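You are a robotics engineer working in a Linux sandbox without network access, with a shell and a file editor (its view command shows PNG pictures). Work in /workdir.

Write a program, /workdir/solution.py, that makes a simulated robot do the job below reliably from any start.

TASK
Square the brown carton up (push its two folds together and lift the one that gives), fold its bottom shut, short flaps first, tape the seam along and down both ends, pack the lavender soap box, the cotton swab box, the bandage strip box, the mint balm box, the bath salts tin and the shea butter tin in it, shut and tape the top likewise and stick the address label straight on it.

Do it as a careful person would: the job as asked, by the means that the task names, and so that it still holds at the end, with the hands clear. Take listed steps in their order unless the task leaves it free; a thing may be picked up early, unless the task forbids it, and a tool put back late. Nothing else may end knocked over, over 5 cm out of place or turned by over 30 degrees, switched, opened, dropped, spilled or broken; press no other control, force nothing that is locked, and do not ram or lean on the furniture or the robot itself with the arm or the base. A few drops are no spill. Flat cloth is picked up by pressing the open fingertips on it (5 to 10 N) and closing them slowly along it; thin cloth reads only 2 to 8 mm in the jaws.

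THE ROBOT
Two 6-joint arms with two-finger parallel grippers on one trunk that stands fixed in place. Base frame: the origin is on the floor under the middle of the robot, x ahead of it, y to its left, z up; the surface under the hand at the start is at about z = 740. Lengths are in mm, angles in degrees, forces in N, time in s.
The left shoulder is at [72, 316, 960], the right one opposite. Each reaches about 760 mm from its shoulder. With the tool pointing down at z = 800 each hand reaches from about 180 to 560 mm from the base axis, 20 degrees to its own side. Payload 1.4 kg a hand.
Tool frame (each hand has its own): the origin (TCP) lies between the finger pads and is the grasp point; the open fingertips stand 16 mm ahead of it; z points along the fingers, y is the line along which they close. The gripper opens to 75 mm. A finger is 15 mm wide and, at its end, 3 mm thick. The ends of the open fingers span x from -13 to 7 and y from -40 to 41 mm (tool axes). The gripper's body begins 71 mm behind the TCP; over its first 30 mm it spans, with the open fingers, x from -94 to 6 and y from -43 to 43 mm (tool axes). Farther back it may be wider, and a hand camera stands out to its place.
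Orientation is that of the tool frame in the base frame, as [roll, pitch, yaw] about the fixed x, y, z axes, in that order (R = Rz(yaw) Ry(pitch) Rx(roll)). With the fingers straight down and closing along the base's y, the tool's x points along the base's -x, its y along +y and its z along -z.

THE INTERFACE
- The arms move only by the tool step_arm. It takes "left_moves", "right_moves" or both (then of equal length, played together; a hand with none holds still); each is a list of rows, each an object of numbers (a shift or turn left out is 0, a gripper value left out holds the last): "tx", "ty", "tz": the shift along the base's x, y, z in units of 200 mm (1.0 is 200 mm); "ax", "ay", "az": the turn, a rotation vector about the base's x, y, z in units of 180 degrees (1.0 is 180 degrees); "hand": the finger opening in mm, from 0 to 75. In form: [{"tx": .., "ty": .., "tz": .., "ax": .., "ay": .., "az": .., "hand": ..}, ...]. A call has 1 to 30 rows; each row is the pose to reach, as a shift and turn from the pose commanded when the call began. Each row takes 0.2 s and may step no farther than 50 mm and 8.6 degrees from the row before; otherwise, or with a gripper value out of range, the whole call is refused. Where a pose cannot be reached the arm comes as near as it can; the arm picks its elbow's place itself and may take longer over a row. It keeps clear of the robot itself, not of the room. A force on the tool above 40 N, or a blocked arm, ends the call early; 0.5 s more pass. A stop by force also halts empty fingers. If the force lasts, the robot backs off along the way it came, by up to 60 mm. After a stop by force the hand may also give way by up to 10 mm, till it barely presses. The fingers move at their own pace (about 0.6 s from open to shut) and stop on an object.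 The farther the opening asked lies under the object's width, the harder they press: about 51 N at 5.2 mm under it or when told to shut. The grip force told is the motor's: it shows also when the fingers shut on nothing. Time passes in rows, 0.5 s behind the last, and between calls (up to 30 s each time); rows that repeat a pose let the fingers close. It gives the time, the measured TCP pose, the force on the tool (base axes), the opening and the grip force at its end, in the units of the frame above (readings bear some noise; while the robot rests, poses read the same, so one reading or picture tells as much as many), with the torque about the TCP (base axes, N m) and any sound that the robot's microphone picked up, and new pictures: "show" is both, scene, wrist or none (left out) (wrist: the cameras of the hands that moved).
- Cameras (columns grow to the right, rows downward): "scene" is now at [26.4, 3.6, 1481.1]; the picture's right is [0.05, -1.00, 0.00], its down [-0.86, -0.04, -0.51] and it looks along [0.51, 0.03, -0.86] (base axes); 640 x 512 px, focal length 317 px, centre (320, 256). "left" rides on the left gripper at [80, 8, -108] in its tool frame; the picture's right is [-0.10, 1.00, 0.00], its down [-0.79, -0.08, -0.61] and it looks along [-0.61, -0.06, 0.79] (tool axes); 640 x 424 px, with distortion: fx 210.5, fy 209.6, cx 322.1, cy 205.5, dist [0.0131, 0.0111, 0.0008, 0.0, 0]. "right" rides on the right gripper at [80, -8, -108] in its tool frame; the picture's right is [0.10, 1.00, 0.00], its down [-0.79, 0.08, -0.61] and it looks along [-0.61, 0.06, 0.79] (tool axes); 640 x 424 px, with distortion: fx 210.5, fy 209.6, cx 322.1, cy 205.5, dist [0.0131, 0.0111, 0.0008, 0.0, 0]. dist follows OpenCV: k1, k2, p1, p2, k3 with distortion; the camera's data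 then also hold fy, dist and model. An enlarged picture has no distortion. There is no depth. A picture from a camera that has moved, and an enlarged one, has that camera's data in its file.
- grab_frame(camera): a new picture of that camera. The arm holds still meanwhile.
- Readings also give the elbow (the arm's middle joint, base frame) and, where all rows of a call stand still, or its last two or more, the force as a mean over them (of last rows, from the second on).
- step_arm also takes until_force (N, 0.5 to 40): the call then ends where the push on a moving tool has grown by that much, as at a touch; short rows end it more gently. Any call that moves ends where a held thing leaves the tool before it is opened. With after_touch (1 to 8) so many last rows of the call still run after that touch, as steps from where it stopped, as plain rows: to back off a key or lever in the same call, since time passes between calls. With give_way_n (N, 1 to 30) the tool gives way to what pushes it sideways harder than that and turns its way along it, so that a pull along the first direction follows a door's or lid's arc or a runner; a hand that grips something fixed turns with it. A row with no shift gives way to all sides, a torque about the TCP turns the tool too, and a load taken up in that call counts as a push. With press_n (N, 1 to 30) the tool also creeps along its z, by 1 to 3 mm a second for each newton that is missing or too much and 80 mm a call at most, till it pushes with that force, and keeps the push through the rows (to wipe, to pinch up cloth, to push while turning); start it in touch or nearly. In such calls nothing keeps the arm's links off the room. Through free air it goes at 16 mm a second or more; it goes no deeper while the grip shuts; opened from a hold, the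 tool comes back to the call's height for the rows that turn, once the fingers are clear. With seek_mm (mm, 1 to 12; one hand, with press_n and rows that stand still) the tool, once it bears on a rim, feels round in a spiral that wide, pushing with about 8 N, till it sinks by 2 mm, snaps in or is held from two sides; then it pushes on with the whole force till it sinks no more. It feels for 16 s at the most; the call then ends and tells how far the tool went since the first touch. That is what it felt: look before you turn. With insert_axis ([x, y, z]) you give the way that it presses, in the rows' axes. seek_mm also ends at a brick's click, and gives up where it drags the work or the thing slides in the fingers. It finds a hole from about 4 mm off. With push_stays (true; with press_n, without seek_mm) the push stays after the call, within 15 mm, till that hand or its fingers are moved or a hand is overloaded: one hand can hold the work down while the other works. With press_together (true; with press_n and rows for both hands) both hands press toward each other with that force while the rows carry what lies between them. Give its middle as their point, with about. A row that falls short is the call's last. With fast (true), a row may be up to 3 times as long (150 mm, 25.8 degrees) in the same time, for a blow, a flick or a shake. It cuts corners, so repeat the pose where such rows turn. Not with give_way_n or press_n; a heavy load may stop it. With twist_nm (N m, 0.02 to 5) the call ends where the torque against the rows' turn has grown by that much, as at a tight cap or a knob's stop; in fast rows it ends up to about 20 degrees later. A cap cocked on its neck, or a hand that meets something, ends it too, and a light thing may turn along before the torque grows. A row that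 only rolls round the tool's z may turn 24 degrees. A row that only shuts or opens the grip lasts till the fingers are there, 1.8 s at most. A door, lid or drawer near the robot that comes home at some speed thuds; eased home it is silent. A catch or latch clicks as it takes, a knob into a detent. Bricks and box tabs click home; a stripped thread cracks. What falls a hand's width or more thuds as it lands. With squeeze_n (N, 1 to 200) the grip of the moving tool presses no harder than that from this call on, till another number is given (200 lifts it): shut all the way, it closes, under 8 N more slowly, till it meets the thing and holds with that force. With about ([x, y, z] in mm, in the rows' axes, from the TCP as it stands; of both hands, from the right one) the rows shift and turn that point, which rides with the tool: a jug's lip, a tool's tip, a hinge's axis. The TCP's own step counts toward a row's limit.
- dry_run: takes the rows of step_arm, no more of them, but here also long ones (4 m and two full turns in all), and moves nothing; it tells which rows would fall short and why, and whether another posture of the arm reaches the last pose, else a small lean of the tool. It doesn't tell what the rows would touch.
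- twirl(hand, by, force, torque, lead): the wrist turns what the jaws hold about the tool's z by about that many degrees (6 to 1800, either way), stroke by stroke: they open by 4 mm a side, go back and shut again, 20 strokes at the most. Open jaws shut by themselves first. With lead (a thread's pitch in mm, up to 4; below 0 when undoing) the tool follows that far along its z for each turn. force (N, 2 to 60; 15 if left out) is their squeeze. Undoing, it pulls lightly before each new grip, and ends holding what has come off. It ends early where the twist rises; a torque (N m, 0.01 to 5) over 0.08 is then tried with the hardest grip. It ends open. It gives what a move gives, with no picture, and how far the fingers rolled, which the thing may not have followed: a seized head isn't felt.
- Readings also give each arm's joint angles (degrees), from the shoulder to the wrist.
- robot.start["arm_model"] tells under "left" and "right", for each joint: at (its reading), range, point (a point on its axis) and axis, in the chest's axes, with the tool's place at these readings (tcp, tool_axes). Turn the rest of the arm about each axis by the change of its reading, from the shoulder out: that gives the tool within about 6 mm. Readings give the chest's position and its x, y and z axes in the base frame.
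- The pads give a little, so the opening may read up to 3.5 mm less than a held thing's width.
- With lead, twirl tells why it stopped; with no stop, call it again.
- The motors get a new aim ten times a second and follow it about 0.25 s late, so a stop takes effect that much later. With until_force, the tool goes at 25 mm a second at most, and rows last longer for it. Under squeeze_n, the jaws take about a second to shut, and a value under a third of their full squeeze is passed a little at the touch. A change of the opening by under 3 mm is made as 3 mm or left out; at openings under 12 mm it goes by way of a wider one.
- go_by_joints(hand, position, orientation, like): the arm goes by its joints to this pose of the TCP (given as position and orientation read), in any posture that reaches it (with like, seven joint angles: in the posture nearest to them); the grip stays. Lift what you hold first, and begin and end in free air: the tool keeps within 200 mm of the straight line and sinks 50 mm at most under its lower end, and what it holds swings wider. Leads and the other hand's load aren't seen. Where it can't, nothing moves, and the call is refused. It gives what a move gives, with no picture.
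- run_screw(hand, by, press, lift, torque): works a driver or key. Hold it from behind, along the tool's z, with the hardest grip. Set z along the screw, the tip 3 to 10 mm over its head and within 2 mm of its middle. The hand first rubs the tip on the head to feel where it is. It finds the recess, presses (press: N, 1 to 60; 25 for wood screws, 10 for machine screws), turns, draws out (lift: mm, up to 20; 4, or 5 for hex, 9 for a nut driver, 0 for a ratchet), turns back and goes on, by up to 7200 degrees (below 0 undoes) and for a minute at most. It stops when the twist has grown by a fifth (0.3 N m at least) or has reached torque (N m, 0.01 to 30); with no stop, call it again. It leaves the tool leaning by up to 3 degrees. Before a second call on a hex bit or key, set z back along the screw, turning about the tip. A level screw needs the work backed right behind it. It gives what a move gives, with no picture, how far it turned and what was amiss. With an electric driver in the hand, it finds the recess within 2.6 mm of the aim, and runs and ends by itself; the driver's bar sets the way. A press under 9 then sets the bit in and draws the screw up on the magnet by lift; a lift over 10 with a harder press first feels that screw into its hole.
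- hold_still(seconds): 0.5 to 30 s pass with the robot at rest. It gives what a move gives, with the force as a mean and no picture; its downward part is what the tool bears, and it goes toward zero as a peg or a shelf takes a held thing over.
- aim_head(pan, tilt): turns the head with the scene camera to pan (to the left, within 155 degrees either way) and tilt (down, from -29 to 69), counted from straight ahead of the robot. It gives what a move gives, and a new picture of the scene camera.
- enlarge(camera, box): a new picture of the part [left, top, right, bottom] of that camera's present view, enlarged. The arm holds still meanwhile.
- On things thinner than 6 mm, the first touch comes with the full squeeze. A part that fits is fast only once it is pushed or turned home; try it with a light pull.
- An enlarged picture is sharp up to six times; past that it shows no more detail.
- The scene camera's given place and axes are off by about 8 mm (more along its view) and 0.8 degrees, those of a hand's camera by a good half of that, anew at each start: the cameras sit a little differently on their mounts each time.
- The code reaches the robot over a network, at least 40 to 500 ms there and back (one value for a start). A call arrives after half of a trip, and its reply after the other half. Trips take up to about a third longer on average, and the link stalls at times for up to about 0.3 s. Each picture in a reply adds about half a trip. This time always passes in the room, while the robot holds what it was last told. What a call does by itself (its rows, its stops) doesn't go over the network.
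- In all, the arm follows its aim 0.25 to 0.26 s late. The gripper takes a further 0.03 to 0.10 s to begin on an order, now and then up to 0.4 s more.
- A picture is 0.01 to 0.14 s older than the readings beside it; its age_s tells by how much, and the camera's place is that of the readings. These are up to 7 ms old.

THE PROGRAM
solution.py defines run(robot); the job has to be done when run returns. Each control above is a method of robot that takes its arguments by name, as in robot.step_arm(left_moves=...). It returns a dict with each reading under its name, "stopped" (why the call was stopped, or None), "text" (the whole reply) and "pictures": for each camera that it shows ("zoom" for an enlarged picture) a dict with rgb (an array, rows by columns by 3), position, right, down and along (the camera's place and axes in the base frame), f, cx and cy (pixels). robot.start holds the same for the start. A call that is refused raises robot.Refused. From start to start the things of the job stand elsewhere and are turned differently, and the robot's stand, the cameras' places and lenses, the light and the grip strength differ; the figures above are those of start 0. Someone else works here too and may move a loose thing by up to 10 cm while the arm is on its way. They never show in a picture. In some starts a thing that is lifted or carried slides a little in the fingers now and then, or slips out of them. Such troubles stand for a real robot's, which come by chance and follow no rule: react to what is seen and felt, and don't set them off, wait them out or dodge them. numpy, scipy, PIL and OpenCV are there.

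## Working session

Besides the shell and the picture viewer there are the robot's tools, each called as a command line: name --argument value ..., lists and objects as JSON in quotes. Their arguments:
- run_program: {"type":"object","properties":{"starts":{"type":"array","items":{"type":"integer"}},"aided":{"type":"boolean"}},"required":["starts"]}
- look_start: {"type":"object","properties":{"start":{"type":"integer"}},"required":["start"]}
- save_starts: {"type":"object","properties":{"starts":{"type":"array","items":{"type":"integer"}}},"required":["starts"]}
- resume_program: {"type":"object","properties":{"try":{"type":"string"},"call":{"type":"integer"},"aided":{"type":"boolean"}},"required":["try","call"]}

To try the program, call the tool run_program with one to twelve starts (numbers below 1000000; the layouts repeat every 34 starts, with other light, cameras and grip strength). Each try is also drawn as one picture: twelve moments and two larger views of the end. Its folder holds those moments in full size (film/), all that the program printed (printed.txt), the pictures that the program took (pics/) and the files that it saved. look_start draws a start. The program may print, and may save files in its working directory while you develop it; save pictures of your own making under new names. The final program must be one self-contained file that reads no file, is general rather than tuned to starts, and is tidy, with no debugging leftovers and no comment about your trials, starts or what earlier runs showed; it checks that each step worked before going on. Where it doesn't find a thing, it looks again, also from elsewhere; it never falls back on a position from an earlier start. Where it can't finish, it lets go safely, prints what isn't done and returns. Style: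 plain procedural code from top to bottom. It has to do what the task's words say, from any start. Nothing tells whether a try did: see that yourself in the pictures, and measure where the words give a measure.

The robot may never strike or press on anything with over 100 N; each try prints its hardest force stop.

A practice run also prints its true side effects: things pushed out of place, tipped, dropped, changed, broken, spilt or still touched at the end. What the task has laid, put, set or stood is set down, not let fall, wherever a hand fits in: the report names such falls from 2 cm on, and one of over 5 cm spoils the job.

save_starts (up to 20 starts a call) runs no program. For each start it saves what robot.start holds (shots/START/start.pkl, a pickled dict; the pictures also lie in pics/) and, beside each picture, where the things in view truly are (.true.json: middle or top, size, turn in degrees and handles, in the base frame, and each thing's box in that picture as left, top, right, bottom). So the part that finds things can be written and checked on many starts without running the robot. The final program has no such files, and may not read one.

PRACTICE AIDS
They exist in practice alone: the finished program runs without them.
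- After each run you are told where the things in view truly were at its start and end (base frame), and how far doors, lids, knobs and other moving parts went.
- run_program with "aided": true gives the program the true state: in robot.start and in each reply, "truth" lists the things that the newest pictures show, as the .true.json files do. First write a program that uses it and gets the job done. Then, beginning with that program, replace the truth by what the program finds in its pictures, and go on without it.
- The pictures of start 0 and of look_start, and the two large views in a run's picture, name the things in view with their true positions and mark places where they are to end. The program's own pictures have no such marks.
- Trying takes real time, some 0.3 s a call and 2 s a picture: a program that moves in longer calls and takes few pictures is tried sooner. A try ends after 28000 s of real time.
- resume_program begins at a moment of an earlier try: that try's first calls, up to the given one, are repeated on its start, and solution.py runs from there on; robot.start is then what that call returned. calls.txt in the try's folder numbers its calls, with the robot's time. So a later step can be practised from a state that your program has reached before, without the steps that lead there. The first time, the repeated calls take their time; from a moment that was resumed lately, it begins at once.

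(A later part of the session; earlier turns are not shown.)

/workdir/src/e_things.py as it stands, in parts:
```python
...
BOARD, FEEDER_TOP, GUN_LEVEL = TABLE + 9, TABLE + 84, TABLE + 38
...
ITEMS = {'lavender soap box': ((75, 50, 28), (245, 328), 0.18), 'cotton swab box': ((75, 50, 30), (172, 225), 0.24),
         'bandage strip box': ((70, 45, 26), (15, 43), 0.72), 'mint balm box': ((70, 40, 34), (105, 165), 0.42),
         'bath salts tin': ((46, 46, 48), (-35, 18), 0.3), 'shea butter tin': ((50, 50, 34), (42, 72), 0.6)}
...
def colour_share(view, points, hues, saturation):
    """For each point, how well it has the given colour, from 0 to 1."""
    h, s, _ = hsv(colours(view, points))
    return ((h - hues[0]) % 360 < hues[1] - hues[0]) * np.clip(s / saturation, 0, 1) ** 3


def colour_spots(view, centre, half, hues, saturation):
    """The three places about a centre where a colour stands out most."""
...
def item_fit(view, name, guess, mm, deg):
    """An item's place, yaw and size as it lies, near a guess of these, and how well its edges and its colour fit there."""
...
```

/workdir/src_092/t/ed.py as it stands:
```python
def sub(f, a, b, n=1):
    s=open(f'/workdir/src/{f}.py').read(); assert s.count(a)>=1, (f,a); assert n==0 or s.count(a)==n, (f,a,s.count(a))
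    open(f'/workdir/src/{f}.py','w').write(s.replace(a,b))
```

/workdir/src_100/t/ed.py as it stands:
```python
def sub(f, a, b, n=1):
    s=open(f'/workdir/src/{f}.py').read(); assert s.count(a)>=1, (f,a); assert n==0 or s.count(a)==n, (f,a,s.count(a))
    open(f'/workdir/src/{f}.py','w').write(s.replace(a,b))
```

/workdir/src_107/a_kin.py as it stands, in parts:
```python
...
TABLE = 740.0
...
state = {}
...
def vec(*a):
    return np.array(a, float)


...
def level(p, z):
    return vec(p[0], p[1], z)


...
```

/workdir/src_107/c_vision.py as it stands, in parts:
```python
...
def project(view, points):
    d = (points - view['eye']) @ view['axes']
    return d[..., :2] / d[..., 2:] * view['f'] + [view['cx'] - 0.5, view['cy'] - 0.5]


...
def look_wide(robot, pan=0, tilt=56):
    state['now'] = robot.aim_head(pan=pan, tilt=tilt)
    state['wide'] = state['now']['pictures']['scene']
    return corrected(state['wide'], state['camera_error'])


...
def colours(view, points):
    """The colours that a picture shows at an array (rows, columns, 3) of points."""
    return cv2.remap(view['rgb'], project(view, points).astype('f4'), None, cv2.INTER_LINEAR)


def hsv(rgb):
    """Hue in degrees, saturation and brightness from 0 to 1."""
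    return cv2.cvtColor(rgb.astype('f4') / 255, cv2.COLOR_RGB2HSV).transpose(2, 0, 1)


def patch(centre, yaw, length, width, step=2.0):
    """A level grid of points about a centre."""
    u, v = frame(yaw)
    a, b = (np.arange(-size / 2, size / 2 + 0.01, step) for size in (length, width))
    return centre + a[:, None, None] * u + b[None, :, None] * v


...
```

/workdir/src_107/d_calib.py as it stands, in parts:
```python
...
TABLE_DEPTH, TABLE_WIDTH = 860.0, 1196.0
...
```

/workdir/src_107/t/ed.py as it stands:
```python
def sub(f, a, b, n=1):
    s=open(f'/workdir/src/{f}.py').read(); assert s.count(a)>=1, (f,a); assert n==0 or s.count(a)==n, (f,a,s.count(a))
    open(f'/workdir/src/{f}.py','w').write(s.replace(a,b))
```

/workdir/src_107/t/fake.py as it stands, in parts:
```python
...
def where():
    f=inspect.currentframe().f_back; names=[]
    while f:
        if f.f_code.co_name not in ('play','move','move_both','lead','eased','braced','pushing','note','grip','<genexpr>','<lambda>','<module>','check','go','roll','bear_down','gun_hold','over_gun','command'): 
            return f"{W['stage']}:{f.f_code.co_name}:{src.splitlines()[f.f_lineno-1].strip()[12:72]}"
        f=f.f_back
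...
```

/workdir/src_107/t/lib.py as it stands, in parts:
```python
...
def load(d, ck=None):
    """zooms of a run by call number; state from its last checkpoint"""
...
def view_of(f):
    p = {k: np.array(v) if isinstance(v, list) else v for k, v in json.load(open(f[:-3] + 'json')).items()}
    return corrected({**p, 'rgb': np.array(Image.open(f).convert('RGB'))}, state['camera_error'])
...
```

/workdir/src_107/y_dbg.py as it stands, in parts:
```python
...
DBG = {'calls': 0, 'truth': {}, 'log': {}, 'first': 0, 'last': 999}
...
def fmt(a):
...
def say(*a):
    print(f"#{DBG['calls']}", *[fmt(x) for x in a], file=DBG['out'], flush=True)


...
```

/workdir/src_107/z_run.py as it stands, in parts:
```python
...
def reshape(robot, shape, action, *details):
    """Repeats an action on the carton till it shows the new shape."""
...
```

View /workdir/pics/m.png

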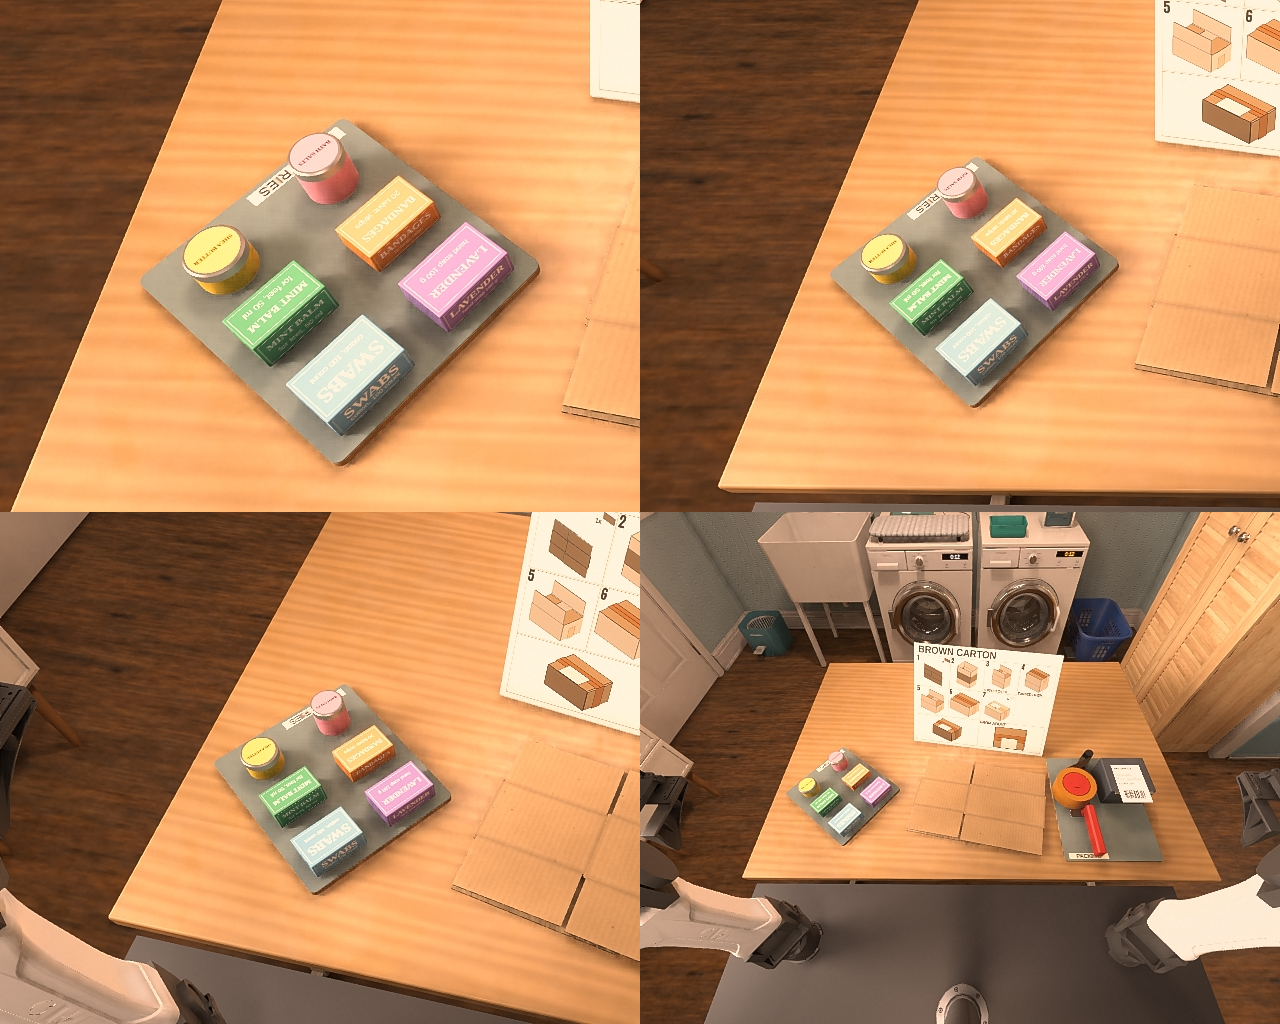

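View /workdir/pics/m2.png

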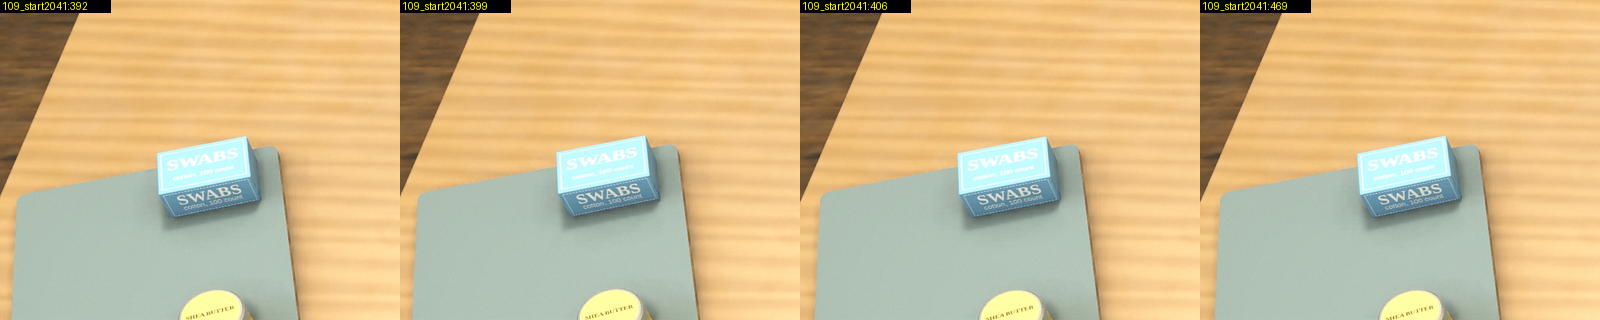

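```bash
cd /workdir; cat src/t/lib.py; sed -n 1,60p src/t/it2.py; cat src/t/mkset.py; ls src/t; ls shots | head -50 | tr '\n' ' '
```

```text
import glob, pickle, json, sys, time, os
for f in sorted(glob.glob('/workdir/src/[a-x]_*.py')): exec(open(f).read())
exec(open('/workdir/src/y_dbg.py').read())
from PIL import Image
def load(d, ck=None):
    """zooms of a run by call number; state from its last checkpoint"""
    d = (glob.glob(f'/workdir/runs/{d}') or glob.glob(f'/workdir/runs/{d}*'))[0]
    cks = sorted(glob.glob(d + '/ck*.pkl'), key=lambda f: int(f.split('ck')[-1][:-4]))
    if cks: state.update(pickle.load(open(cks[-1] if ck is None else f'{d}/ck{ck}.pkl', 'rb')))
    else:
        s = open(d + '/solution.py').read(); state.update(pickle.loads(base64.b64decode(eval(s.split("DBG['resume'] = ")[1].split('\n')[0]))))
    calls = [int(l.split()[0]) for l in open(d + '/calls.txt') if 'enlarge' in l]
    fs = sorted(glob.glob(d + '/pics/*_zoom.png'), key=lambda f: int(os.path.basename(f).split('_')[0]))
    log = pickle.load(open(d + '/truth.pkl', 'rb'))
    return dict(zip(calls[::-1], fs[::-1])), log
def view_of(f):
    p = {k: np.array(v) if isinstance(v, list) else v for k, v in json.load(open(f[:-3] + 'json')).items()}
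    return corrected({**p, 'rgb': np.array(Image.open(f).convert('RGB'))}, state['camera_error'])
def draw(im, view, edges, place, yaw, col=(0, 255, 0)):
    for e in edges: cv2.line(im, *[tuple(map(int, project(view, level(place, 0) + rot(Z, yaw) @ vec(*q)))) for q in e], col, 1)
def sheet(ims, cols=3, w=620):
    ims = [cv2.resize(m, (w, int(w * .8)), interpolation=cv2.INTER_AREA) for m in ims]
    ims += [ims[0] * 0] * (-len(ims) % cols)
    Image.fromarray(np.vstack([np.hstack(ims[i:i + cols]) for i in range(0, len(ims), cols)])).save('/workdir/pics/m.png')
exec(open('/workdir/src/t/lib.py').read())
from multiprocessing import Pool
S=pickle.load(open('/tmp/itemset.pkl','rb'))
if len(sys.argv)>1: exec(open(sys.argv[1]).read())
seen={}
for a in S: seen[a[0].split('start')[1]]=a
def one(a):
    n,c,view,T,off=a; out=n[4:].ljust(9)
    mid=np.mean([t['centre'] for t in T.values()],0)
    for name in ITEMS:
        if name not in T: out+=' | '+' '*22; continue
        (A,B,C),hues,sat=ITEMS[name]; p=vec(*T[name]['centre'])+off
        fits=[item_fit(view,name,(level(seed,BOARD),yaw,(A,B,C)),28,15) for seed in colour_spots(view,level(mid,BOARD+0.6*C),220,hues,sat) for yaw in range(0,180,180 if A==B else 30)]
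        ok=lambda f: norm((f[0][0]-p)[:2])<5 and (A==B or abs(wrapped(f[0][1]-T[name]['yaw'],180))<5)
        good=max([f[1] for f in fits if ok(f)],default=0); 
        near=max([f[1] for f in fits if not ok(f) and norm((f[0][0]-p)[:2])<45],default=0)
        far=max([f[1] for f in fits if norm((f[0][0]-p)[:2])>=45],default=0)
        out+=' | %s %2.0f n%2.0f f%2.0f %s'%(name[:4],100*good,100*near,100*far,'!!' if good<max(0.56,near+0.02,far+0.05) else '  ')
    return out
with Pool(2) as P:
    for o in P.imap(one,list(seen.values())): print(o)
exec(open('/workdir/src/t/lib.py').read())
import re
S=[]
for d in sorted(glob.glob('/workdir/runs/0[789]*')+glob.glob('/workdir/runs/1*')):
    n=os.path.basename(d)
    if int(n[:3])<79 or not os.path.exists(d+'/log.txt') or not os.path.exists(d+'/truth.pkl'): continue
    s=open(d+'/log.txt').read()
    try: z,log=load(n)
    except Exception as e: print(n,e); continue
    l=re.findall(r'saw address label .*err \[(.*?)\]',s)
    if not l: continue
    off=np.r_[np.array(l[0].split(),float),0]
    for m in list(re.finditer(r'#(\d+)   saw (no )?lavender',s))[:1]:
        c=int(m.group(1))
        if c in z and c in log:
            T={k:log[c][k] for k in ITEMS if k in log[c]}
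            if len(T)>=5: S.append((n,c,view_of(z[c]),T,off))
print([(a[0],a[1]) for a in S])
pickle.dump(S,open('/tmp/itemset.pkl','wb'))
c1.py
c2.py
c3.py
cal3.py
card.py
cards.pkl
col2.py
e1.py
e1_old.py
e2.py
ed.py
fake.py
fake_extra.py
g1.py
it2.py
it3.py
items.py
lab.py
lib.py
log.txt
mkcset.py
mkset.py
p1.py
r1.py
reg.py
s.sh
s1.py
s2.py
sh1.py
t_col.py
t_find.py
t_shows.py
t_table.py
tip.py
tip2.py
v.py
v2.py
w1.py
x_res167.py
0 1 10 100 101 102 103 104 105 106 107 108 109 11 110 111 112 113 114 115 116 117 118 119 12 120 121 122 123 124 125 126 127 128 129 13 130 131 132 133 134 135 136 137 138 139 14 15 16 17 
```

```bash
cd /workdir; cat > src/t/u1.py <<'EOF'
exec(open('/workdir/src/t/lib.py').read())
state.update(camera_error=np.zeros(6))
d='/workdir/runs/109_start2046/pics/'
T={'lavender soap box':(435,251),'cotton swab box':(347,318),'bandage strip box':(486,319),'mint balm box':(399,385),'bath salts tin':(535,382),'shea butter tin':(447,449)}
for f in ('067','068','070'):
    view=view_of(d+f+'_zoom.png')
    for name in ITEMS:
        (A,B,C),hues,sat=ITEMS[name]
        fits=[item_fit(view,name,(level(seed,BOARD),yaw,(A,B,C)),28,15) for seed in colour_spots(view,vec(440,357,BOARD+0.6*C),220,hues,sat) for yaw in range(0,180,180 if A==B else 30)]
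        fits.sort(key=lambda f:-f[1])
        print(f,name,T[name],[(fmt(x[0][0][:2]),round(x[0][1]),round(x[1],2)) for x in fits[:1]+fits[3:4]+fits[-1:]])
EOF
cd src/t; python3 u1.py
```

```text
067 lavender soap box (435, 251) [('[431.4 238.5]', -19, np.float32(0.0)), ('[428.3 235.2]', 68, np.float32(0.0)), ('[433.7 238.2]', 142, np.float32(0.0))]
067 cotton swab box (347, 318) []
067 bandage strip box (486, 319) [('[485.1 305]', 142, np.float64(0.77)), ('[477.5 299.6]', 73, np.float64(0.5)), ('[291.1 557]', 172, np.float64(0.29))]
067 mint balm box (399, 385) [('[398.5 370.9]', 143, np.float64(0.69)), ('[396.6 367.3]', 21, np.float64(0.53)), ('[390.5 362.4]', 79, np.float64(0.5))]
067 bath salts tin (535, 382) [('[532.5 365.6]', 0, np.float64(0.58)), ('[402.3 227.3]', 0, np.float64(0.42))]
067 shea butter tin (447, 449) [('[446.5 432.9]', 0, np.float64(0.62)), ('[471.4 305.7]', 0, np.float32(0.49))]
068 lavender soap box (435, 251) [('[432.8 238.7]', -20, np.float32(0.0)), ('[426 235.4]', 68, np.float32(0.0)), ('[433.7 238.4]', 142, np.float32(0.0))]
068 cotton swab box (347, 318) []
068 bandage strip box (486, 319) [('[485.1 304.5]', 142, np.float64(0.8)), ('[482.9 302.9]', 88, np.float64(0.56)), ('[358.3 261.8]', 131, np.float32(0.33))]
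068 mint balm box (399, 385) [('[398.5 370.5]', 143, np.float64(0.74)), ('[394.8 363.3]', 16, np.float64(0.54)), ('[391 362.1]', 79, np.float64(0.54))]
068 bath salts tin (535, 382) [('[531.1 366.5]', 0, np.float64(0.61)), ('[404.6 233.4]', 0, np.float64(0.46))]
068 shea butter tin (447, 449) [('[445.5 431.9]', 0, np.float64(0.63)), ('[471.4 305.6]', 0, np.float32(0.54))]
070 lavender soap box (435, 251) [('[433.8 239.5]', -22, np.float32(0.0)), ('[433.4 239.9]', 88, np.float32(0.0)), ('[435.3 239]', 142, np.float32(0.0))]
070 cotton swab box (347, 318) []
070 bandage strip box (486, 319) [('[486.6 305.6]', 142, np.float64(0.82)), ('[481.4 302.3]', 80, np.float64(0.58)), ('[236.9 533.4]', 49, np.float64(0.37))]
070 mint balm box (399, 385) [('[399.9 371.8]', 142, np.float64(0.76)), ('[393.1 364.5]', 75, np.float64(0.58)), ('[398.9 365.9]', 21, np.float64(0.57))]
070 bath salts tin (535, 382) [('[534.5 366.7]', 0, np.float64(0.63)), ('[428.6 217]', 0, np.float64(0.49))]
070 shea butter tin (447, 449) [('[446.6 433.1]', 0, np.float64(0.65)), ('[472.9 306.3]', 0, np.float32(0.45))]
```

```bash
cd /workdir/src/t; cat > u2.py <<'EOF'
exec(open('/workdir/src/t/lib.py').read())
state.update(camera_error=np.zeros(6))
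d='/workdir/runs/109_start2046/pics/'
T={'lavender soap box':(435,251),'cotton swab box':(347,318),'bandage strip box':(486,319),'mint balm box':(399,385),'bath salts tin':(535,382),'shea butter tin':(447,449)}
view=view_of(d+'067_zoom.png')
for name,p in T.items():
    (A,B,C),hues,sat=ITEMS[name]
    for hh in (1.0,0.2):
        c=colours(view,patch(vec(p[0]-1,p[1]-14,BOARD+hh*C),143,0.7*A,0.7*B))
        h,s,v=hsv(c)
        print(name,hh,np.median(c,(0,1)),np.percentile(h,[10,50,90]).round(),np.percentile(s,[10,50,90]).round(2))
im=view['rgb']
print('board',im[400,400],im[250,300],im[330,350],'card',im[50,620], 'table', im[450,500])
EOF
python3 u2.py; cat col2.py | head -40
```

```text
lavender soap box 1.0 [254. 186. 216.] [333. 334. 346.] [0.11 0.26 0.27]
lavender soap box 0.2 [252. 186. 215.] [ 18. 334. 348.] [0.11 0.27 0.38]
cotton swab box 1.0 [229. 237. 220.] [ 46.  87. 104.] [0.07 0.08 0.11]
cotton swab box 0.2 [228. 236. 219.] [ 32.  77. 120.] [0.06 0.08 0.19]
bandage strip box 1.0 [254. 222. 144.] [42. 43. 48.] [0.27 0.43 0.45]
bandage strip box 0.2 [252.5 222.  143. ] [20. 43. 48.] [0.3  0.44 0.74]
mint balm box 1.0 [166. 226. 147.] [ 78. 104. 107.] [0.2  0.35 0.35]
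mint balm box 0.2 [128. 152. 114.] [ 86. 106. 118.] [0.22 0.35 0.38]
bath salts tin 1.0 [255. 219. 204.] [15. 18. 20.] [0.19 0.2  0.32]
bath salts tin 0.2 [194. 114.  87.] [ 5.  9. 25.] [0.26 0.53 0.62]
shea butter tin 1.0 [255. 243. 142.] [46. 54. 54.] [0.42 0.44 0.48]
shea butter tin 0.2 [196. 160. 120.] [32. 42. 54.] [0.3  0.44 0.79]
board [122 109  89] [146 128 101] [248 247 228] card [255 243 221] table [255 183 111]
exec(open('/workdir/src/t/lib.py').read())
state['camera_error']=np.zeros(6)
rows={}
for d in sorted(glob.glob('/workdir/shots/*'),key=lambda d:int(d.split('/')[-1])):
    f=d+'/pics/000_scene.png'
    if not os.path.exists(f): continue
    v=view_of(f); T={x['name']:x for x in json.load(open(f[:-3]+'true.json'))['things']}
    out={}
    for n,(s,_,_) in list(ITEMS.items())+[('address label',((76,114,0),0,0))]:
        if n not in T: continue
        z=T[n]['foot_top_z'][1]
        g=patch(level(T[n]['centre'],z),T[n]['yaw'],max(s[0]-34,14),max(s[1]-30,12))
        px=project(v,g.reshape(-1,3))
        if px.min()<0 or px[:,0].max()>639 or px[:,1].max()>511: continue
        c=colours(v,g); out[n]=np.median(c.reshape(-1,3),0)
    rows[int(d.split('/')[-1])]=out
pickle.dump(rows,open('/tmp/cols.pkl','wb'))
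for k,o in rows.items():
    print(k,' | '.join('%3.0f %.2f %.2f'%tuple(hsv(o[n][None,None]).ravel()) if n in o else ' '*13 for n in list(ITEMS)+['address label']))
```

save_starts --starts '[2046,3001,3002,3003,3004,3005,3006,3007,3008,3009,3010,3011,3012,3013,3014,3015,3016,3017,3018,3019]'

```text
shots/2046: start.pkl, pics/000_scene.true.json, pics/000_right.true.json, pics/000_left.true.json
shots/3001: start.pkl, pics/000_scene.true.json, pics/000_right.true.json, pics/000_left.true.json
shots/3002: start.pkl, pics/000_scene.true.json, pics/000_right.true.json, pics/000_left.true.json
shots/3003: start.pkl, pics/000_scene.true.json, pics/000_right.true.json, pics/000_left.true.json
shots/3004: start.pkl, pics/000_scene.true.json, pics/000_right.true.json, pics/000_left.true.json
shots/3005: start.pkl, pics/000_scene.true.json, pics/000_right.true.json, pics/000_left.true.json
shots/3006: start.pkl, pics/000_scene.true.json, pics/000_right.true.json, pics/000_left.true.json
shots/3007: start.pkl, pics/000_scene.true.json, pics/000_right.true.json, pics/000_left.true.json
shots/3008: start.pkl, pics/000_scene.true.json, pics/000_right.true.json, pics/000_left.true.json
shots/3009: start.pkl, pics/000_scene.true.json, pics/000_right.true.json, pics/000_left.true.json
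shots/3010: start.pkl, pics/000_scene.true.json, pics/000_right.true.json, pics/000_left.true.json
shots/3011: start.pkl, pics/000_scene.true.json, pics/000_right.true.json, pics/000_left.true.json
shots/3012: start.pkl, pics/000_scene.true.json, pics/000_right.true.json, pics/000_left.true.json
shots/3013: start.pkl, pics/000_scene.true.json, pics/000_right.true.json, pics/000_left.true.json
shots/3014: start.pkl, pics/000_scene.true.json, pics/000_right.true.json, pics/000_left.true.json
shots/3015: start.pkl, pics/000_scene.true.json, pics/000_right.true.json, pics/000_left.true.json
shots/3016: start.pkl, pics/000_scene.true.json, pics/000_right.true.json, pics/000_left.true.json
shots/3017: start.pkl, pics/000_scene.true.json, pics/000_right.true.json, pics/000_left.true.json
shots/3018: start.pkl, pics/000_scene.true.json, pics/000_right.true.json, pics/000_left.true.json
shots/3019: start.pkl, pics/000_scene.true.json, pics/000_right.true.json, pics/000_left.true.json
```

save_starts --starts '[3020,3021,3022,3023,3024,3025,3026,3027,3028,3029,3030,3031,3032,3033,3034,3035,3036,3037,3038,3039]'

```text
shots/3020: start.pkl, pics/000_scene.true.json, pics/000_right.true.json, pics/000_left.true.json
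shots/3021: start.pkl, pics/000_scene.true.json, pics/000_right.true.json, pics/000_left.true.json
shots/3022: start.pkl, pics/000_scene.true.json, pics/000_right.true.json, pics/000_left.true.json
shots/3023: start.pkl, pics/000_scene.true.json, pics/000_right.true.json, pics/000_left.true.json
shots/3024: start.pkl, pics/000_scene.true.json, pics/000_right.true.json, pics/000_left.true.json
shots/3025: start.pkl, pics/000_scene.true.json, pics/000_right.true.json, pics/000_left.true.json
shots/3026: start.pkl, pics/000_scene.true.json, pics/000_right.true.json, pics/000_left.true.json
shots/3027: start.pkl, pics/000_scene.true.json, pics/000_right.true.json, pics/000_left.true.json
shots/3028: start.pkl, pics/000_scene.true.json, pics/000_right.true.json, pics/000_left.true.json
shots/3029: start.pkl, pics/000_scene.true.json, pics/000_right.true.json, pics/000_left.true.json
shots/3030: start.pkl, pics/000_scene.true.json, pics/000_right.true.json, pics/000_left.true.json
shots/3031: start.pkl, pics/000_scene.true.json, pics/000_right.true.json, pics/000_left.true.json
shots/3032: start.pkl, pics/000_scene.true.json, pics/000_right.true.json, pics/000_left.true.json
shots/3033: start.pkl, pics/000_scene.true.json, pics/000_right.true.json, pics/000_left.true.json
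shots/3034: start.pkl, pics/000_scene.true.json, pics/000_right.true.json, pics/000_left.true.json
shots/3035: start.pkl, pics/000_scene.true.json, pics/000_right.true.json, pics/000_left.true.json
shots/3036: start.pkl, pics/000_scene.true.json, pics/000_right.true.json, pics/000_left.true.json
shots/3037: start.pkl, pics/000_scene.true.json, pics/000_right.true.json, pics/000_left.true.json
shots/3038: start.pkl, pics/000_scene.true.json, pics/000_right.true.json, pics/000_left.true.json
shots/3039: start.pkl, pics/000_scene.true.json, pics/000_right.true.json, pics/000_left.true.json
```

save_starts --starts '[3040,3041,3042,3043,3044,3045,3046,3047,3048,3049,3050,3051,3052,3053,3054,3055,3056,3057,3058,3059]'

```text
shots/3040: start.pkl, pics/000_scene.true.json, pics/000_right.true.json, pics/000_left.true.json
shots/3041: start.pkl, pics/000_scene.true.json, pics/000_right.true.json, pics/000_left.true.json
shots/3042: start.pkl, pics/000_scene.true.json, pics/000_right.true.json, pics/000_left.true.json
shots/3043: start.pkl, pics/000_scene.true.json, pics/000_right.true.json, pics/000_left.true.json
shots/3044: start.pkl, pics/000_scene.true.json, pics/000_right.true.json, pics/000_left.true.json
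shots/3045: start.pkl, pics/000_scene.true.json, pics/000_right.true.json, pics/000_left.true.json
shots/3046: start.pkl, pics/000_scene.true.json, pics/000_right.true.json, pics/000_left.true.json
shots/3047: start.pkl, pics/000_scene.true.json, pics/000_right.true.json, pics/000_left.true.json
shots/3048: start.pkl, pics/000_scene.true.json, pics/000_right.true.json, pics/000_left.true.json
shots/3049: start.pkl, pics/000_scene.true.json, pics/000_right.true.json, pics/000_left.true.json
shots/3050: start.pkl, pics/000_scene.true.json, pics/000_right.true.json, pics/000_left.true.json
shots/3051: start.pkl, pics/000_scene.true.json, pics/000_right.true.json, pics/000_left.true.json
shots/3052: start.pkl, pics/000_scene.true.json, pics/000_right.true.json, pics/000_left.true.json
shots/3053: start.pkl, pics/000_scene.true.json, pics/000_right.true.json, pics/000_left.true.json
shots/3054: start.pkl, pics/000_scene.true.json, pics/000_right.true.json, pics/000_left.true.json
shots/3055: start.pkl, pics/000_scene.true.json, pics/000_right.true.json, pics/000_left.true.json
shots/3056: start.pkl, pics/000_scene.true.json, pics/000_right.true.json, pics/000_left.true.json
shots/3057: start.pkl, pics/000_scene.true.json, pics/000_right.true.json, pics/000_left.true.json
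shots/3058: start.pkl, pics/000_scene.true.json, pics/000_right.true.json, pics/000_left.true.json
shots/3059: start.pkl, pics/000_scene.true.json, pics/000_right.true.json, pics/000_left.true.json
```

save_starts --starts '[3060,3061,3062,3063,3064,3065,3066,3067,3068,3069,3070,3071,3072,3073,3074,3075,3076,3077,3078,3079]'

```text
shots/3060: start.pkl, pics/000_scene.true.json, pics/000_right.true.json, pics/000_left.true.json
shots/3061: start.pkl, pics/000_scene.true.json, pics/000_right.true.json, pics/000_left.true.json
shots/3062: start.pkl, pics/000_scene.true.json, pics/000_right.true.json, pics/000_left.true.json
shots/3063: start.pkl, pics/000_scene.true.json, pics/000_right.true.json, pics/000_left.true.json
shots/3064: start.pkl, pics/000_scene.true.json, pics/000_right.true.json, pics/000_left.true.json
shots/3065: start.pkl, pics/000_scene.true.json, pics/000_right.true.json, pics/000_left.true.json
shots/3066: start.pkl, pics/000_scene.true.json, pics/000_right.true.json, pics/000_left.true.json
shots/3067: start.pkl, pics/000_scene.true.json, pics/000_right.true.json, pics/000_left.true.json
shots/3068: start.pkl, pics/000_scene.true.json, pics/000_right.true.json, pics/000_left.true.json
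shots/3069: start.pkl, pics/000_scene.true.json, pics/000_right.true.json, pics/000_left.true.json
shots/3070: start.pkl, pics/000_scene.true.json, pics/000_right.true.json, pics/000_left.true.json
shots/3071: start.pkl, pics/000_scene.true.json, pics/000_right.true.json, pics/000_left.true.json
shots/3072: start.pkl, pics/000_scene.true.json, pics/000_right.true.json, pics/000_left.true.json
shots/3073: start.pkl, pics/000_scene.true.json, pics/000_right.true.json, pics/000_left.true.json
shots/3074: start.pkl, pics/000_scene.true.json, pics/000_right.true.json, pics/000_left.true.json
shots/3075: start.pkl, pics/000_scene.true.json, pics/000_right.true.json, pics/000_left.true.json
shots/3076: start.pkl, pics/000_scene.true.json, pics/000_right.true.json, pics/000_left.true.json
shots/3077: start.pkl, pics/000_scene.true.json, pics/000_right.true.json, pics/000_left.true.json
shots/3078: start.pkl, pics/000_scene.true.json, pics/000_right.true.json, pics/000_left.true.json
shots/3079: start.pkl, pics/000_scene.true.json, pics/000_right.true.json, pics/000_left.true.json
```

save_starts --starts '[3080,3081,3082,3083,3084,3085,3086,3087,3088,3089,3090,3091,3092,3093,3094,3095,3096,3097,3098,3099]'

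```text
shots/3080: start.pkl, pics/000_scene.true.json, pics/000_right.true.json, pics/000_left.true.json
shots/3081: start.pkl, pics/000_scene.true.json, pics/000_right.true.json, pics/000_left.true.json
shots/3082: start.pkl, pics/000_scene.true.json, pics/000_right.true.json, pics/000_left.true.json
shots/3083: start.pkl, pics/000_scene.true.json, pics/000_right.true.json, pics/000_left.true.json
shots/3084: start.pkl, pics/000_scene.true.json, pics/000_right.true.json, pics/000_left.true.json
shots/3085: start.pkl, pics/000_scene.true.json, pics/000_right.true.json, pics/000_left.true.json
shots/3086: start.pkl, pics/000_scene.true.json, pics/000_right.true.json, pics/000_left.true.json
shots/3087: start.pkl, pics/000_scene.true.json, pics/000_right.true.json, pics/000_left.true.json
shots/3088: start.pkl, pics/000_scene.true.json, pics/000_right.true.json, pics/000_left.true.json
shots/3089: start.pkl, pics/000_scene.true.json, pics/000_right.true.json, pics/000_left.true.json
shots/3090: start.pkl, pics/000_scene.true.json, pics/000_right.true.json, pics/000_left.true.json
shots/3091: start.pkl, pics/000_scene.true.json, pics/000_right.true.json, pics/000_left.true.json
shots/3092: start.pkl, pics/000_scene.true.json, pics/000_right.true.json, pics/000_left.true.json
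shots/3093: start.pkl, pics/000_scene.true.json, pics/000_right.true.json, pics/000_left.true.json
shots/3094: start.pkl, pics/000_scene.true.json, pics/000_right.true.json, pics/000_left.true.json
shots/3095: start.pkl, pics/000_scene.true.json, pics/000_right.true.json, pics/000_left.true.json
shots/3096: start.pkl, pics/000_scene.true.json, pics/000_right.true.json, pics/000_left.true.json
shots/3097: start.pkl, pics/000_scene.true.json, pics/000_right.true.json, pics/000_left.true.json
shots/3098: start.pkl, pics/000_scene.true.json, pics/000_right.true.json, pics/000_left.true.json
shots/3099: start.pkl, pics/000_scene.true.json, pics/000_right.true.json, pics/000_left.true.json
```

save_starts --starts '[3100,3101,3102,3103,3104,3105,3106,3107,3108,3109,3110,3111,3112,3113,3114,3115,3116,3117,3118,3119]'

```text
shots/3100: start.pkl, pics/000_scene.true.json, pics/000_right.true.json, pics/000_left.true.json
shots/3101: start.pkl, pics/000_scene.true.json, pics/000_right.true.json, pics/000_left.true.json
shots/3102: start.pkl, pics/000_scene.true.json, pics/000_right.true.json, pics/000_left.true.json
shots/3103: start.pkl, pics/000_scene.true.json, pics/000_right.true.json, pics/000_left.true.json
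shots/3104: start.pkl, pics/000_scene.true.json, pics/000_right.true.json, pics/000_left.true.json
shots/3105: start.pkl, pics/000_scene.true.json, pics/000_right.true.json, pics/000_left.true.json
shots/3106: start.pkl, pics/000_scene.true.json, pics/000_right.true.json, pics/000_left.true.json
shots/3107: start.pkl, pics/000_scene.true.json, pics/000_right.true.json, pics/000_left.true.json
shots/3108: start.pkl, pics/000_scene.true.json, pics/000_right.true.json, pics/000_left.true.json
shots/3109: start.pkl, pics/000_scene.true.json, pics/000_right.true.json, pics/000_left.true.json
shots/3110: start.pkl, pics/000_scene.true.json, pics/000_right.true.json, pics/000_left.true.json
shots/3111: start.pkl, pics/000_scene.true.json, pics/000_right.true.json, pics/000_left.true.json
shots/3112: start.pkl, pics/000_scene.true.json, pics/000_right.true.json, pics/000_left.true.json
shots/3113: start.pkl, pics/000_scene.true.json, pics/000_right.true.json, pics/000_left.true.json
shots/3114: start.pkl, pics/000_scene.true.json, pics/000_right.true.json, pics/000_left.true.json
shots/3115: start.pkl, pics/000_scene.true.json, pics/000_right.true.json, pics/000_left.true.json
shots/3116: start.pkl, pics/000_scene.true.json, pics/000_right.true.json, pics/000_left.true.json
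shots/3117: start.pkl, pics/000_scene.true.json, pics/000_right.true.json, pics/000_left.true.json
shots/3118: start.pkl, pics/000_scene.true.json, pics/000_right.true.json, pics/000_left.true.json
shots/3119: start.pkl, pics/000_scene.true.json, pics/000_right.true.json, pics/000_left.true.json
```

save_starts --starts '[3120,3121,3122,3123,3124,3125,3126,3127,3128,3129,3130,3131,3132,3133,3134,3135,3136,3137,3138,3139]'

```text
shots/3120: start.pkl, pics/000_scene.true.json, pics/000_right.true.json, pics/000_left.true.json
shots/3121: start.pkl, pics/000_scene.true.json, pics/000_right.true.json, pics/000_left.true.json
shots/3122: start.pkl, pics/000_scene.true.json, pics/000_right.true.json, pics/000_left.true.json
shots/3123: start.pkl, pics/000_scene.true.json, pics/000_right.true.json, pics/000_left.true.json
shots/3124: start.pkl, pics/000_scene.true.json, pics/000_right.true.json, pics/000_left.true.json
shots/3125: start.pkl, pics/000_scene.true.json, pics/000_right.true.json, pics/000_left.true.json
shots/3126: start.pkl, pics/000_scene.true.json, pics/000_right.true.json, pics/000_left.true.json
shots/3127: start.pkl, pics/000_scene.true.json, pics/000_right.true.json, pics/000_left.true.json
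shots/3128: start.pkl, pics/000_scene.true.json, pics/000_right.true.json, pics/000_left.true.json
shots/3129: start.pkl, pics/000_scene.true.json, pics/000_right.true.json, pics/000_left.true.json
shots/3130: start.pkl, pics/000_scene.true.json, pics/000_right.true.json, pics/000_left.true.json
shots/3131: start.pkl, pics/000_scene.true.json, pics/000_right.true.json, pics/000_left.true.json
shots/3132: start.pkl, pics/000_scene.true.json, pics/000_right.true.json, pics/000_left.true.json
shots/3133: start.pkl, pics/000_scene.true.json, pics/000_right.true.json, pics/000_left.true.json
shots/3134: start.pkl, pics/000_scene.true.json, pics/000_right.true.json, pics/000_left.true.json
shots/3135: start.pkl, pics/000_scene.true.json, pics/000_right.true.json, pics/000_left.true.json
shots/3136: start.pkl, pics/000_scene.true.json, pics/000_right.true.json, pics/000_left.true.json
shots/3137: start.pkl, pics/000_scene.true.json, pics/000_right.true.json, pics/000_left.true.json
shots/3138: start.pkl, pics/000_scene.true.json, pics/000_right.true.json, pics/000_left.true.json
shots/3139: start.pkl, pics/000_scene.true.json, pics/000_right.true.json, pics/000_left.true.json
```

```bash
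cd /workdir/src/t; cat > col3.py <<'EOF'
exec(open('/workdir/src/t/lib.py').read())
state['camera_error']=np.zeros(6)
rows={}
for d in sorted(glob.glob('/workdir/shots/*'),key=lambda d:int(d.split('/')[-1])):
    f=d+'/pics/000_scene.png'
    if not os.path.exists(f): continue
    v=view_of(f); T={x['name']:x for x in json.load(open(f[:-3]+'true.json'))['things']}
    out={}
    def med(g):
        px=project(v,g.reshape(-1,3))
        if px.min()<0 or px[:,0].max()>639 or px[:,1].max()>511: return None
        return np.median(colours(v,g).reshape(-1,3),0)
    for n,(s,_,_) in list(ITEMS.items())+[('address label',((76,114,0),0,0))]:
        if n not in T: continue
        z=T[n]['foot_top_z'][1]
        c=med(patch(level(T[n]['centre'],z),T[n]['yaw'],max(s[0]-34,14),max(s[1]-30,12)))
        if c is not None: out[n]=c
    if 'address label' in T:
        L=vec(*T['address label']['centre'])
        c=med(patch(level(L+vec(-130,0,0),BOARD),0,60,60))
        if c is not None: out['board']=c
        c=med(patch(level(L+vec(300,760,0),TABLE),0,120,120))
        if c is not None: out['table']=c
    g=v['rgb'].astype('f4').mean(2)
    out['noise']=np.median(np.abs(g-cv2.GaussianBlur(g,(0,0),1)))
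    out['sharp']=np.percentile(np.abs(g-cv2.GaussianBlur(g,(0,0),1)),99)/np.percentile(np.abs(g-cv2.GaussianBlur(g,(0,0),4)),99)
    rows[int(d.split('/')[-1])]=out
pickle.dump(rows,open('/tmp/cols.pkl','wb'))
print(len(rows), sum('board' in o for o in rows.values()))
L=[(o['board'][0]/o['board'][2],k,o) for k,o in rows.items() if 'board' in o]
L.sort(key=lambda a:a[0])
for r,k,o in L[:8]+L[20:-20:22]+L[-20:]:
    print(str(k).ljust(4),k%34,'%.2f'%r,fmt(o['board'].round()),fmt(o.get('table',vec(0)).round()),'|',' | '.join('%3.0f %.2f'%tuple(hsv(o[n][None,None]).ravel()[:2]) if n in o else ' '*8 for n in list(ITEMS)+['address label']))
for key in ('noise','sharp'):
    A=sorted((o[key],k) for k,o in rows.items()); print(key,[(round(float(a),2),k) for a,k in A[:5]+A[len(A)//2:len(A)//2+1]+A[-5:]])
A=sorted((o['board'].mean(),k) for k,o in rows.items() if 'board' in o); print('bright',[(round(float(a)),k) for a,k in A[:8]+A[len(A)//2:len(A)//2+1]+A[-8:]])
EOF
python3 col3.py
```

```text
214 214
3111 17 0.78 [49 60 63] [171 157 114] | 240 0.30 | 196 0.34 |  37 0.46 | 161 0.42 | 333 0.22 | 190 0.17 | 182 0.11
2    2 0.83 [83 94 100] [169 139 97] | 210 0.11 | 180 0.04 |  35 0.58 | 149 0.41 | 338 0.26 |  53 0.64 | 203 0.08
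124  22 0.85 [73 79 86] [202 158 107] | 265 0.24 | 203 0.26 |  39 0.39 | 142 0.29 | 344 0.25 |  50 0.62 | 220 0.03
3062 2 0.85 [68 75 80] [195 159 105] | 267 0.23 | 200 0.20 |  37 0.38 | 145 0.36 | 189 0.11 |  69 0.21 | 120 0.02
106  4 0.85 [91 108 107] [174 153 111] | 247 0.29 | 200 0.39 |  40 0.48 | 156 0.43 | 225 0.11 |  61 0.45 | 180 0.04
3034 8 0.85 [74 83 87] [211 180 129] | 258 0.23 | 188 0.20 |  47 0.31 | 149 0.36 | 286 0.06 |  66 0.40 | 180 0.03
3102 8 0.85 [53 58 62] [206 165 108] | 263 0.22 | 196 0.21 |  41 0.39 | 141 0.32 | 338 0.20 |  55 0.56 |   0 0.00
3082 22 0.86 [99 107 115] [221 185 134] | 262 0.19 | 180 0.14 |  47 0.32 | 195 0.09 | 315 0.14 | 204 0.06 | 206 0.07
33   33 0.90 [146 169 163] [224 194 141] | 261 0.14 | 184 0.18 |  49 0.29 | 147 0.34 | 320 0.07 |  64 0.40 | 180 0.04
3064 4 0.93 [114 120 122] [194 153 100] | 274 0.23 | 197 0.26 |  38 0.45 | 136 0.33 | 345 0.17 |  55 0.49 |  12 0.02
3021 29 0.97 [223 232 231] [228 179 116] | 276 0.22 |  34 0.08 |  36 0.46 |  30 0.15 | 350 0.14 |  59 0.44 | 198 0.04
3065 5 0.99 [70 70 71] [225 214 204] | 280 0.23 | 204 0.23 |  32 0.53 | 138 0.33 |   0 0.23 |  54 0.27 | 320 0.01
3061 1 1.00 [255 255 255] [225 176 116] | 284 0.20 | 191 0.16 |  45 0.34 | 132 0.26 | 347 0.13 |  59 0.41 |   0 0.00
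3013 21 1.02 [109 114 107] [216 169 114] | 274 0.25 | 204 0.30 |  37 0.50 | 133 0.31 |  11 0.13 |  53 0.51 |   0 0.00
3113 19 1.05 [64 63 61] [160 125 86] | 287 0.20 | 203 0.33 |  30 0.68 | 129 0.34 |   8 0.22 |  51 0.56 |  43 0.03
122  20 1.08 [112 120 104] [186 142 90] | 283 0.21 | 200 0.29 |  35 0.54 | 126 0.31 |   4 0.26 |  48 0.50 |   0 0.00
5    5 1.12 [102 106 91] [198 159 117] | 298 0.17 | 193 0.20 |  31 0.63 | 118 0.29 |  39 0.17 |  37 0.18 |  47 0.05
18   18 1.13 [107 111 95] [205 159 100] |  40 0.20 | 201 0.28 |  37 0.55 | 135 0.33 | 346 0.26 |  53 0.64 | 195 0.02
27   27 1.13 [123 126 109] [221 167 105] | 287 0.21 | 193 0.22 |  41 0.43 | 126 0.29 | 358 0.21 |  56 0.53 |  60 0.00
3044 18 1.13 [105 105 93] [206 156 101] |  22 0.18 | 204 0.25 |  33 0.51 | 132 0.30 | 349 0.31 |  47 0.69 |   0 0.00
3094 0 1.13 [69 67 61] [205 160 99] | 282 0.20 | 192 0.18 |  39 0.43 | 126 0.27 |  16 0.25 |  57 0.43 |  36 0.02
8    8 1.14 [88 83 77] [188 139 88] | 291 0.23 | 199 0.24 |  31 0.60 | 123 0.31 | 359 0.27 |  46 0.59 |  28 0.07
3024 32 1.15 [70 67 61] [208 160 103] | 281 0.25 | 200 0.33 |  27 0.61 | 130 0.38 |  43 0.14 |  55 0.17 |  35 0.18
3077 17 1.15 [54 51 47] [193 150 100] | 279 0.23 | 201 0.26 |  39 0.42 | 134 0.31 | 347 0.20 |  55 0.50 |  45 0.10
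3074 14 1.16 [108 108 93] [220 163 101] | 287 0.23 | 191 0.18 |  42 0.44 | 130 0.31 | 351 0.16 |  59 0.43 |   0 0.00
17   17 1.18 [46 44 39] [164 127 78] | 283 0.21 | 198 0.24 |  31 0.61 | 128 0.34 |   1 0.32 |  43 0.67 |  40 0.01
105  3 1.19 [70 65 59] [225 167 103] | 290 0.21 | 198 0.26 |  43 0.42 | 124 0.27 |   2 0.22 |  55 0.57 |  33 0.25
3031 5 1.19 [70 66 59] [232 177 134] | 300 0.18 | 196 0.19 |  32 0.58 | 122 0.32 |  24 0.31 |  53 0.57 |  60 0.01
3130 2 1.19 [44 42 37] [188 145 93] | 286 0.20 | 195 0.24 |  34 0.50 | 124 0.29 |   1 0.26 |  54 0.53 |  40 0.15
3073 13 1.19 [86 80 72] [221 165 106] | 295 0.19 | 196 0.21 |  38 0.46 | 119 0.28 | 359 0.19 |  57 0.47 |  30 0.15
3    3 1.21 [75 71 62] [170 124 73] | 302 0.21 | 198 0.24 |  28 0.62 | 115 0.35 |   5 0.38 |  44 0.74 |  53 0.13
3123 29 1.22 [204 189 167] [191 140 85] | 314 0.22 | 188 0.19 |  34 0.54 | 111 0.32 |   6 0.32 |  47 0.64 |  26 0.11
3015 23 1.23 [64 60 52] [249 199 131] | 295 0.16 | 186 0.16 |  44 0.40 | 120 0.24 |   2 0.25 |  58 0.47 |  39 0.18
3052 26 1.24 [138 136 111] [240 180 114] | 316 0.21 | 178 0.13 |  27 0.77 | 116 0.33 |  10 0.43 |  39 0.58 |  55 0.05
3042 16 1.31 [81 70 62] [252 180 114] | 312 0.16 | 186 0.08 |  47 0.38 | 112 0.29 |   8 0.16 |  58 0.41 |  60 0.02
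2046 6 1.39 [93 78 67] [238 157 90] | 332 0.27 | 164 0.07 |  36 0.53 |  94 0.29 |  25 0.34 |  39 0.53 |  36 0.15
noise [(0.77, 3084), (0.83, 3007), (0.83, 3041), (0.83, 3134), (0.84, 3045), (1.29, 134), (1.94, 133), (1.95, 3011), (1.97, 3058), (1.97, 3120), (2.0, 3133)]
sharp [(0.42, 3038), (0.43, 3094), (0.43, 3101), (0.43, 3135), (0.44, 13), (0.59, 127), (0.68, 3055), (0.69, 120), (0.69, 3129), (0.69, 3121), (0.7, 3035)]
bright [(41, 3130), (43, 17), (48, 134), (49, 22), (50, 3014), (51, 3077), (53, 3036), (53, 3049), (98, 3115), (254, 128), (254, 133), (254, 3071), (254, 3129), (254, 3139), (255, 3067), (255, 3061), (255, 3098)]
```

```bash
cd /workdir/src/t; cat > col4.py <<'EOF'
exec(open('/workdir/src/t/lib.py').read())
state['camera_error']=np.zeros(6)
rows=pickle.load(open('/tmp/cols.pkl','rb'))
R=[]
for k in rows:
    f=f'/workdir/shots/{k}/pics/000_scene.png'
    v=view_of(f); T={x['name']:x for x in json.load(open(f[:-3]+'true.json'))['things']}
    L=vec(*T['address label']['centre'])
    c=colours(v,patch(level(L+vec(200,420,0),TABLE),0,760,1050,10)).reshape(-1,3).astype(float)
    h,s,_=hsv(c[None].astype('u1')); m=((h>10)&(h<60)&(s>0.25)).ravel()
    t=np.median(c[m],0); rows[k]['t']=t
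    R.append((k,t[0]/t[2],t[1]/np.sqrt(t[0]*t[2]),t.mean(),t))
print('median',np.median([r[4]/r[4].mean() for r in R],0))
for i,n in ((1,'R/B'),(2,'tint'),(3,'bright')):
    R.sort(key=lambda r:r[i]); print(n,[(r[0],round(float(r[i]),2)) for r in R[:7]+R[107:108]+R[-7:]])
by={}
for r in R: by.setdefault(r[0]%34,[]).append(r[1])
print({k:round(float(np.mean(v)),2) for k,v in sorted(by.items())})
EOF
python3 col4.py
```

```text
median [1.30188106 1.02208399 0.67595752]
R/B [(3111, 1.54), (106, 1.58), (3082, 1.61), (3014, 1.64), (33, 1.64), (3034, 1.64), (2, 1.65), (3102, 1.92), (105, 2.24), (103, 2.26), (3042, 2.3), (3123, 2.3), (100, 2.31), (3, 2.32), (2046, 2.47)]
tint [(3038, 1.04), (2046, 1.05), (3039, 1.05), (3085, 1.05), (16, 1.05), (3020, 1.06), (117, 1.06), (10, 1.09), (29, 1.12), (5, 1.12), (119, 1.13), (109, 1.13), (108, 1.13), (3045, 1.13), (3111, 1.13)]
bright [(17, 118.33), (3, 118.67), (130, 119.0), (3132, 120.67), (3027, 123.0), (102, 124.33), (25, 125.0), (3081, 149.67), (3048, 184.33), (3068, 186.0), (3063, 186.33), (3015, 186.67), (1, 191.33), (108, 201.33), (3108, 202.0)]
{0: 1.97, 1: 2.04, 2: 1.87, 3: 1.97, 4: 1.93, 5: 2.0, 6: 1.94, 7: 1.92, 8: 1.88, 9: 1.95, 10: 1.92, 11: 1.97, 12: 1.86, 13: 1.97, 14: 2.04, 15: 1.9, 16: 2.03, 17: 1.83, 18: 1.92, 19: 1.96, 20: 1.95, 21: 1.89, 22: 1.82, 23: 1.89, 24: 1.9, 25: 1.81, 26: 1.98, 27: 1.9, 28: 1.99, 29: 2.04, 30: 1.82, 31: 1.89, 32: 2.09, 33: 1.88}
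```

```bash
cd /workdir/src/t; cat > e3.py <<'EOF'
from ed import sub
sub('c_vision', '''    """The colours that a picture shows at an array (rows, columns, 3) of points."""
    return cv2.remap(view['rgb'], project(view, points).astype('f4'), None, cv2.INTER_LINEAR)
''', '''    """The colours that a picture shows at an array (rows, columns, 3) of points, as they would be in the usual light.
    What is overexposed stays so."""
    rgb = cv2.remap(view['rgb'], project(view, points).astype('f4'), None, cv2.INTER_LINEAR)
    return np.where(rgb > 250, rgb, np.minimum(rgb * state['gains'], 255))
''')
sub('b_motion', "camera_error=np.zeros(6), heard='', doubted=(Z, 0))", "camera_error=np.zeros(6), gains=1, heard='', doubted=(Z, 0))")
sub('d_calib', "TABLE_DEPTH, TABLE_WIDTH = 860.0, 1196.0\n", "TABLE_DEPTH, TABLE_WIDTH, WOOD = 860.0, 1196.0, vec(1.3, 1.02, 0.68)\n")
sub('d_calib', '''def calibrate(robot):
''', '''def balance_colours(view):
    """Tells the colour of the light by the wood of the table."""
    top = patch(vec(720, 0, TABLE), 0, TABLE_DEPTH - 200, TABLE_WIDTH - 200, 10)
    wood = np.median(colours(view, top)[colour_share(view, top, (10, 60), 0.25) > 0.99], 0)
    state['gains'] = WOOD * wood.mean() / wood
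    say('gains', 100 * state['gains'])  # dbg


def calibrate(robot):
''')
sub('d_calib', "    wide, shows = look_wide(robot), []\n", "    wide, shows = look_wide(robot), []\n    balance_colours(wide)\n")
EOF
python3 e3.py; cd /workdir; cat > src/t/x_blind.py <<'EOF'
DBG['blind'] = True
EOF
python3 src/mk.py last=1 t/x_blind.py
```

```text
(no output)
```

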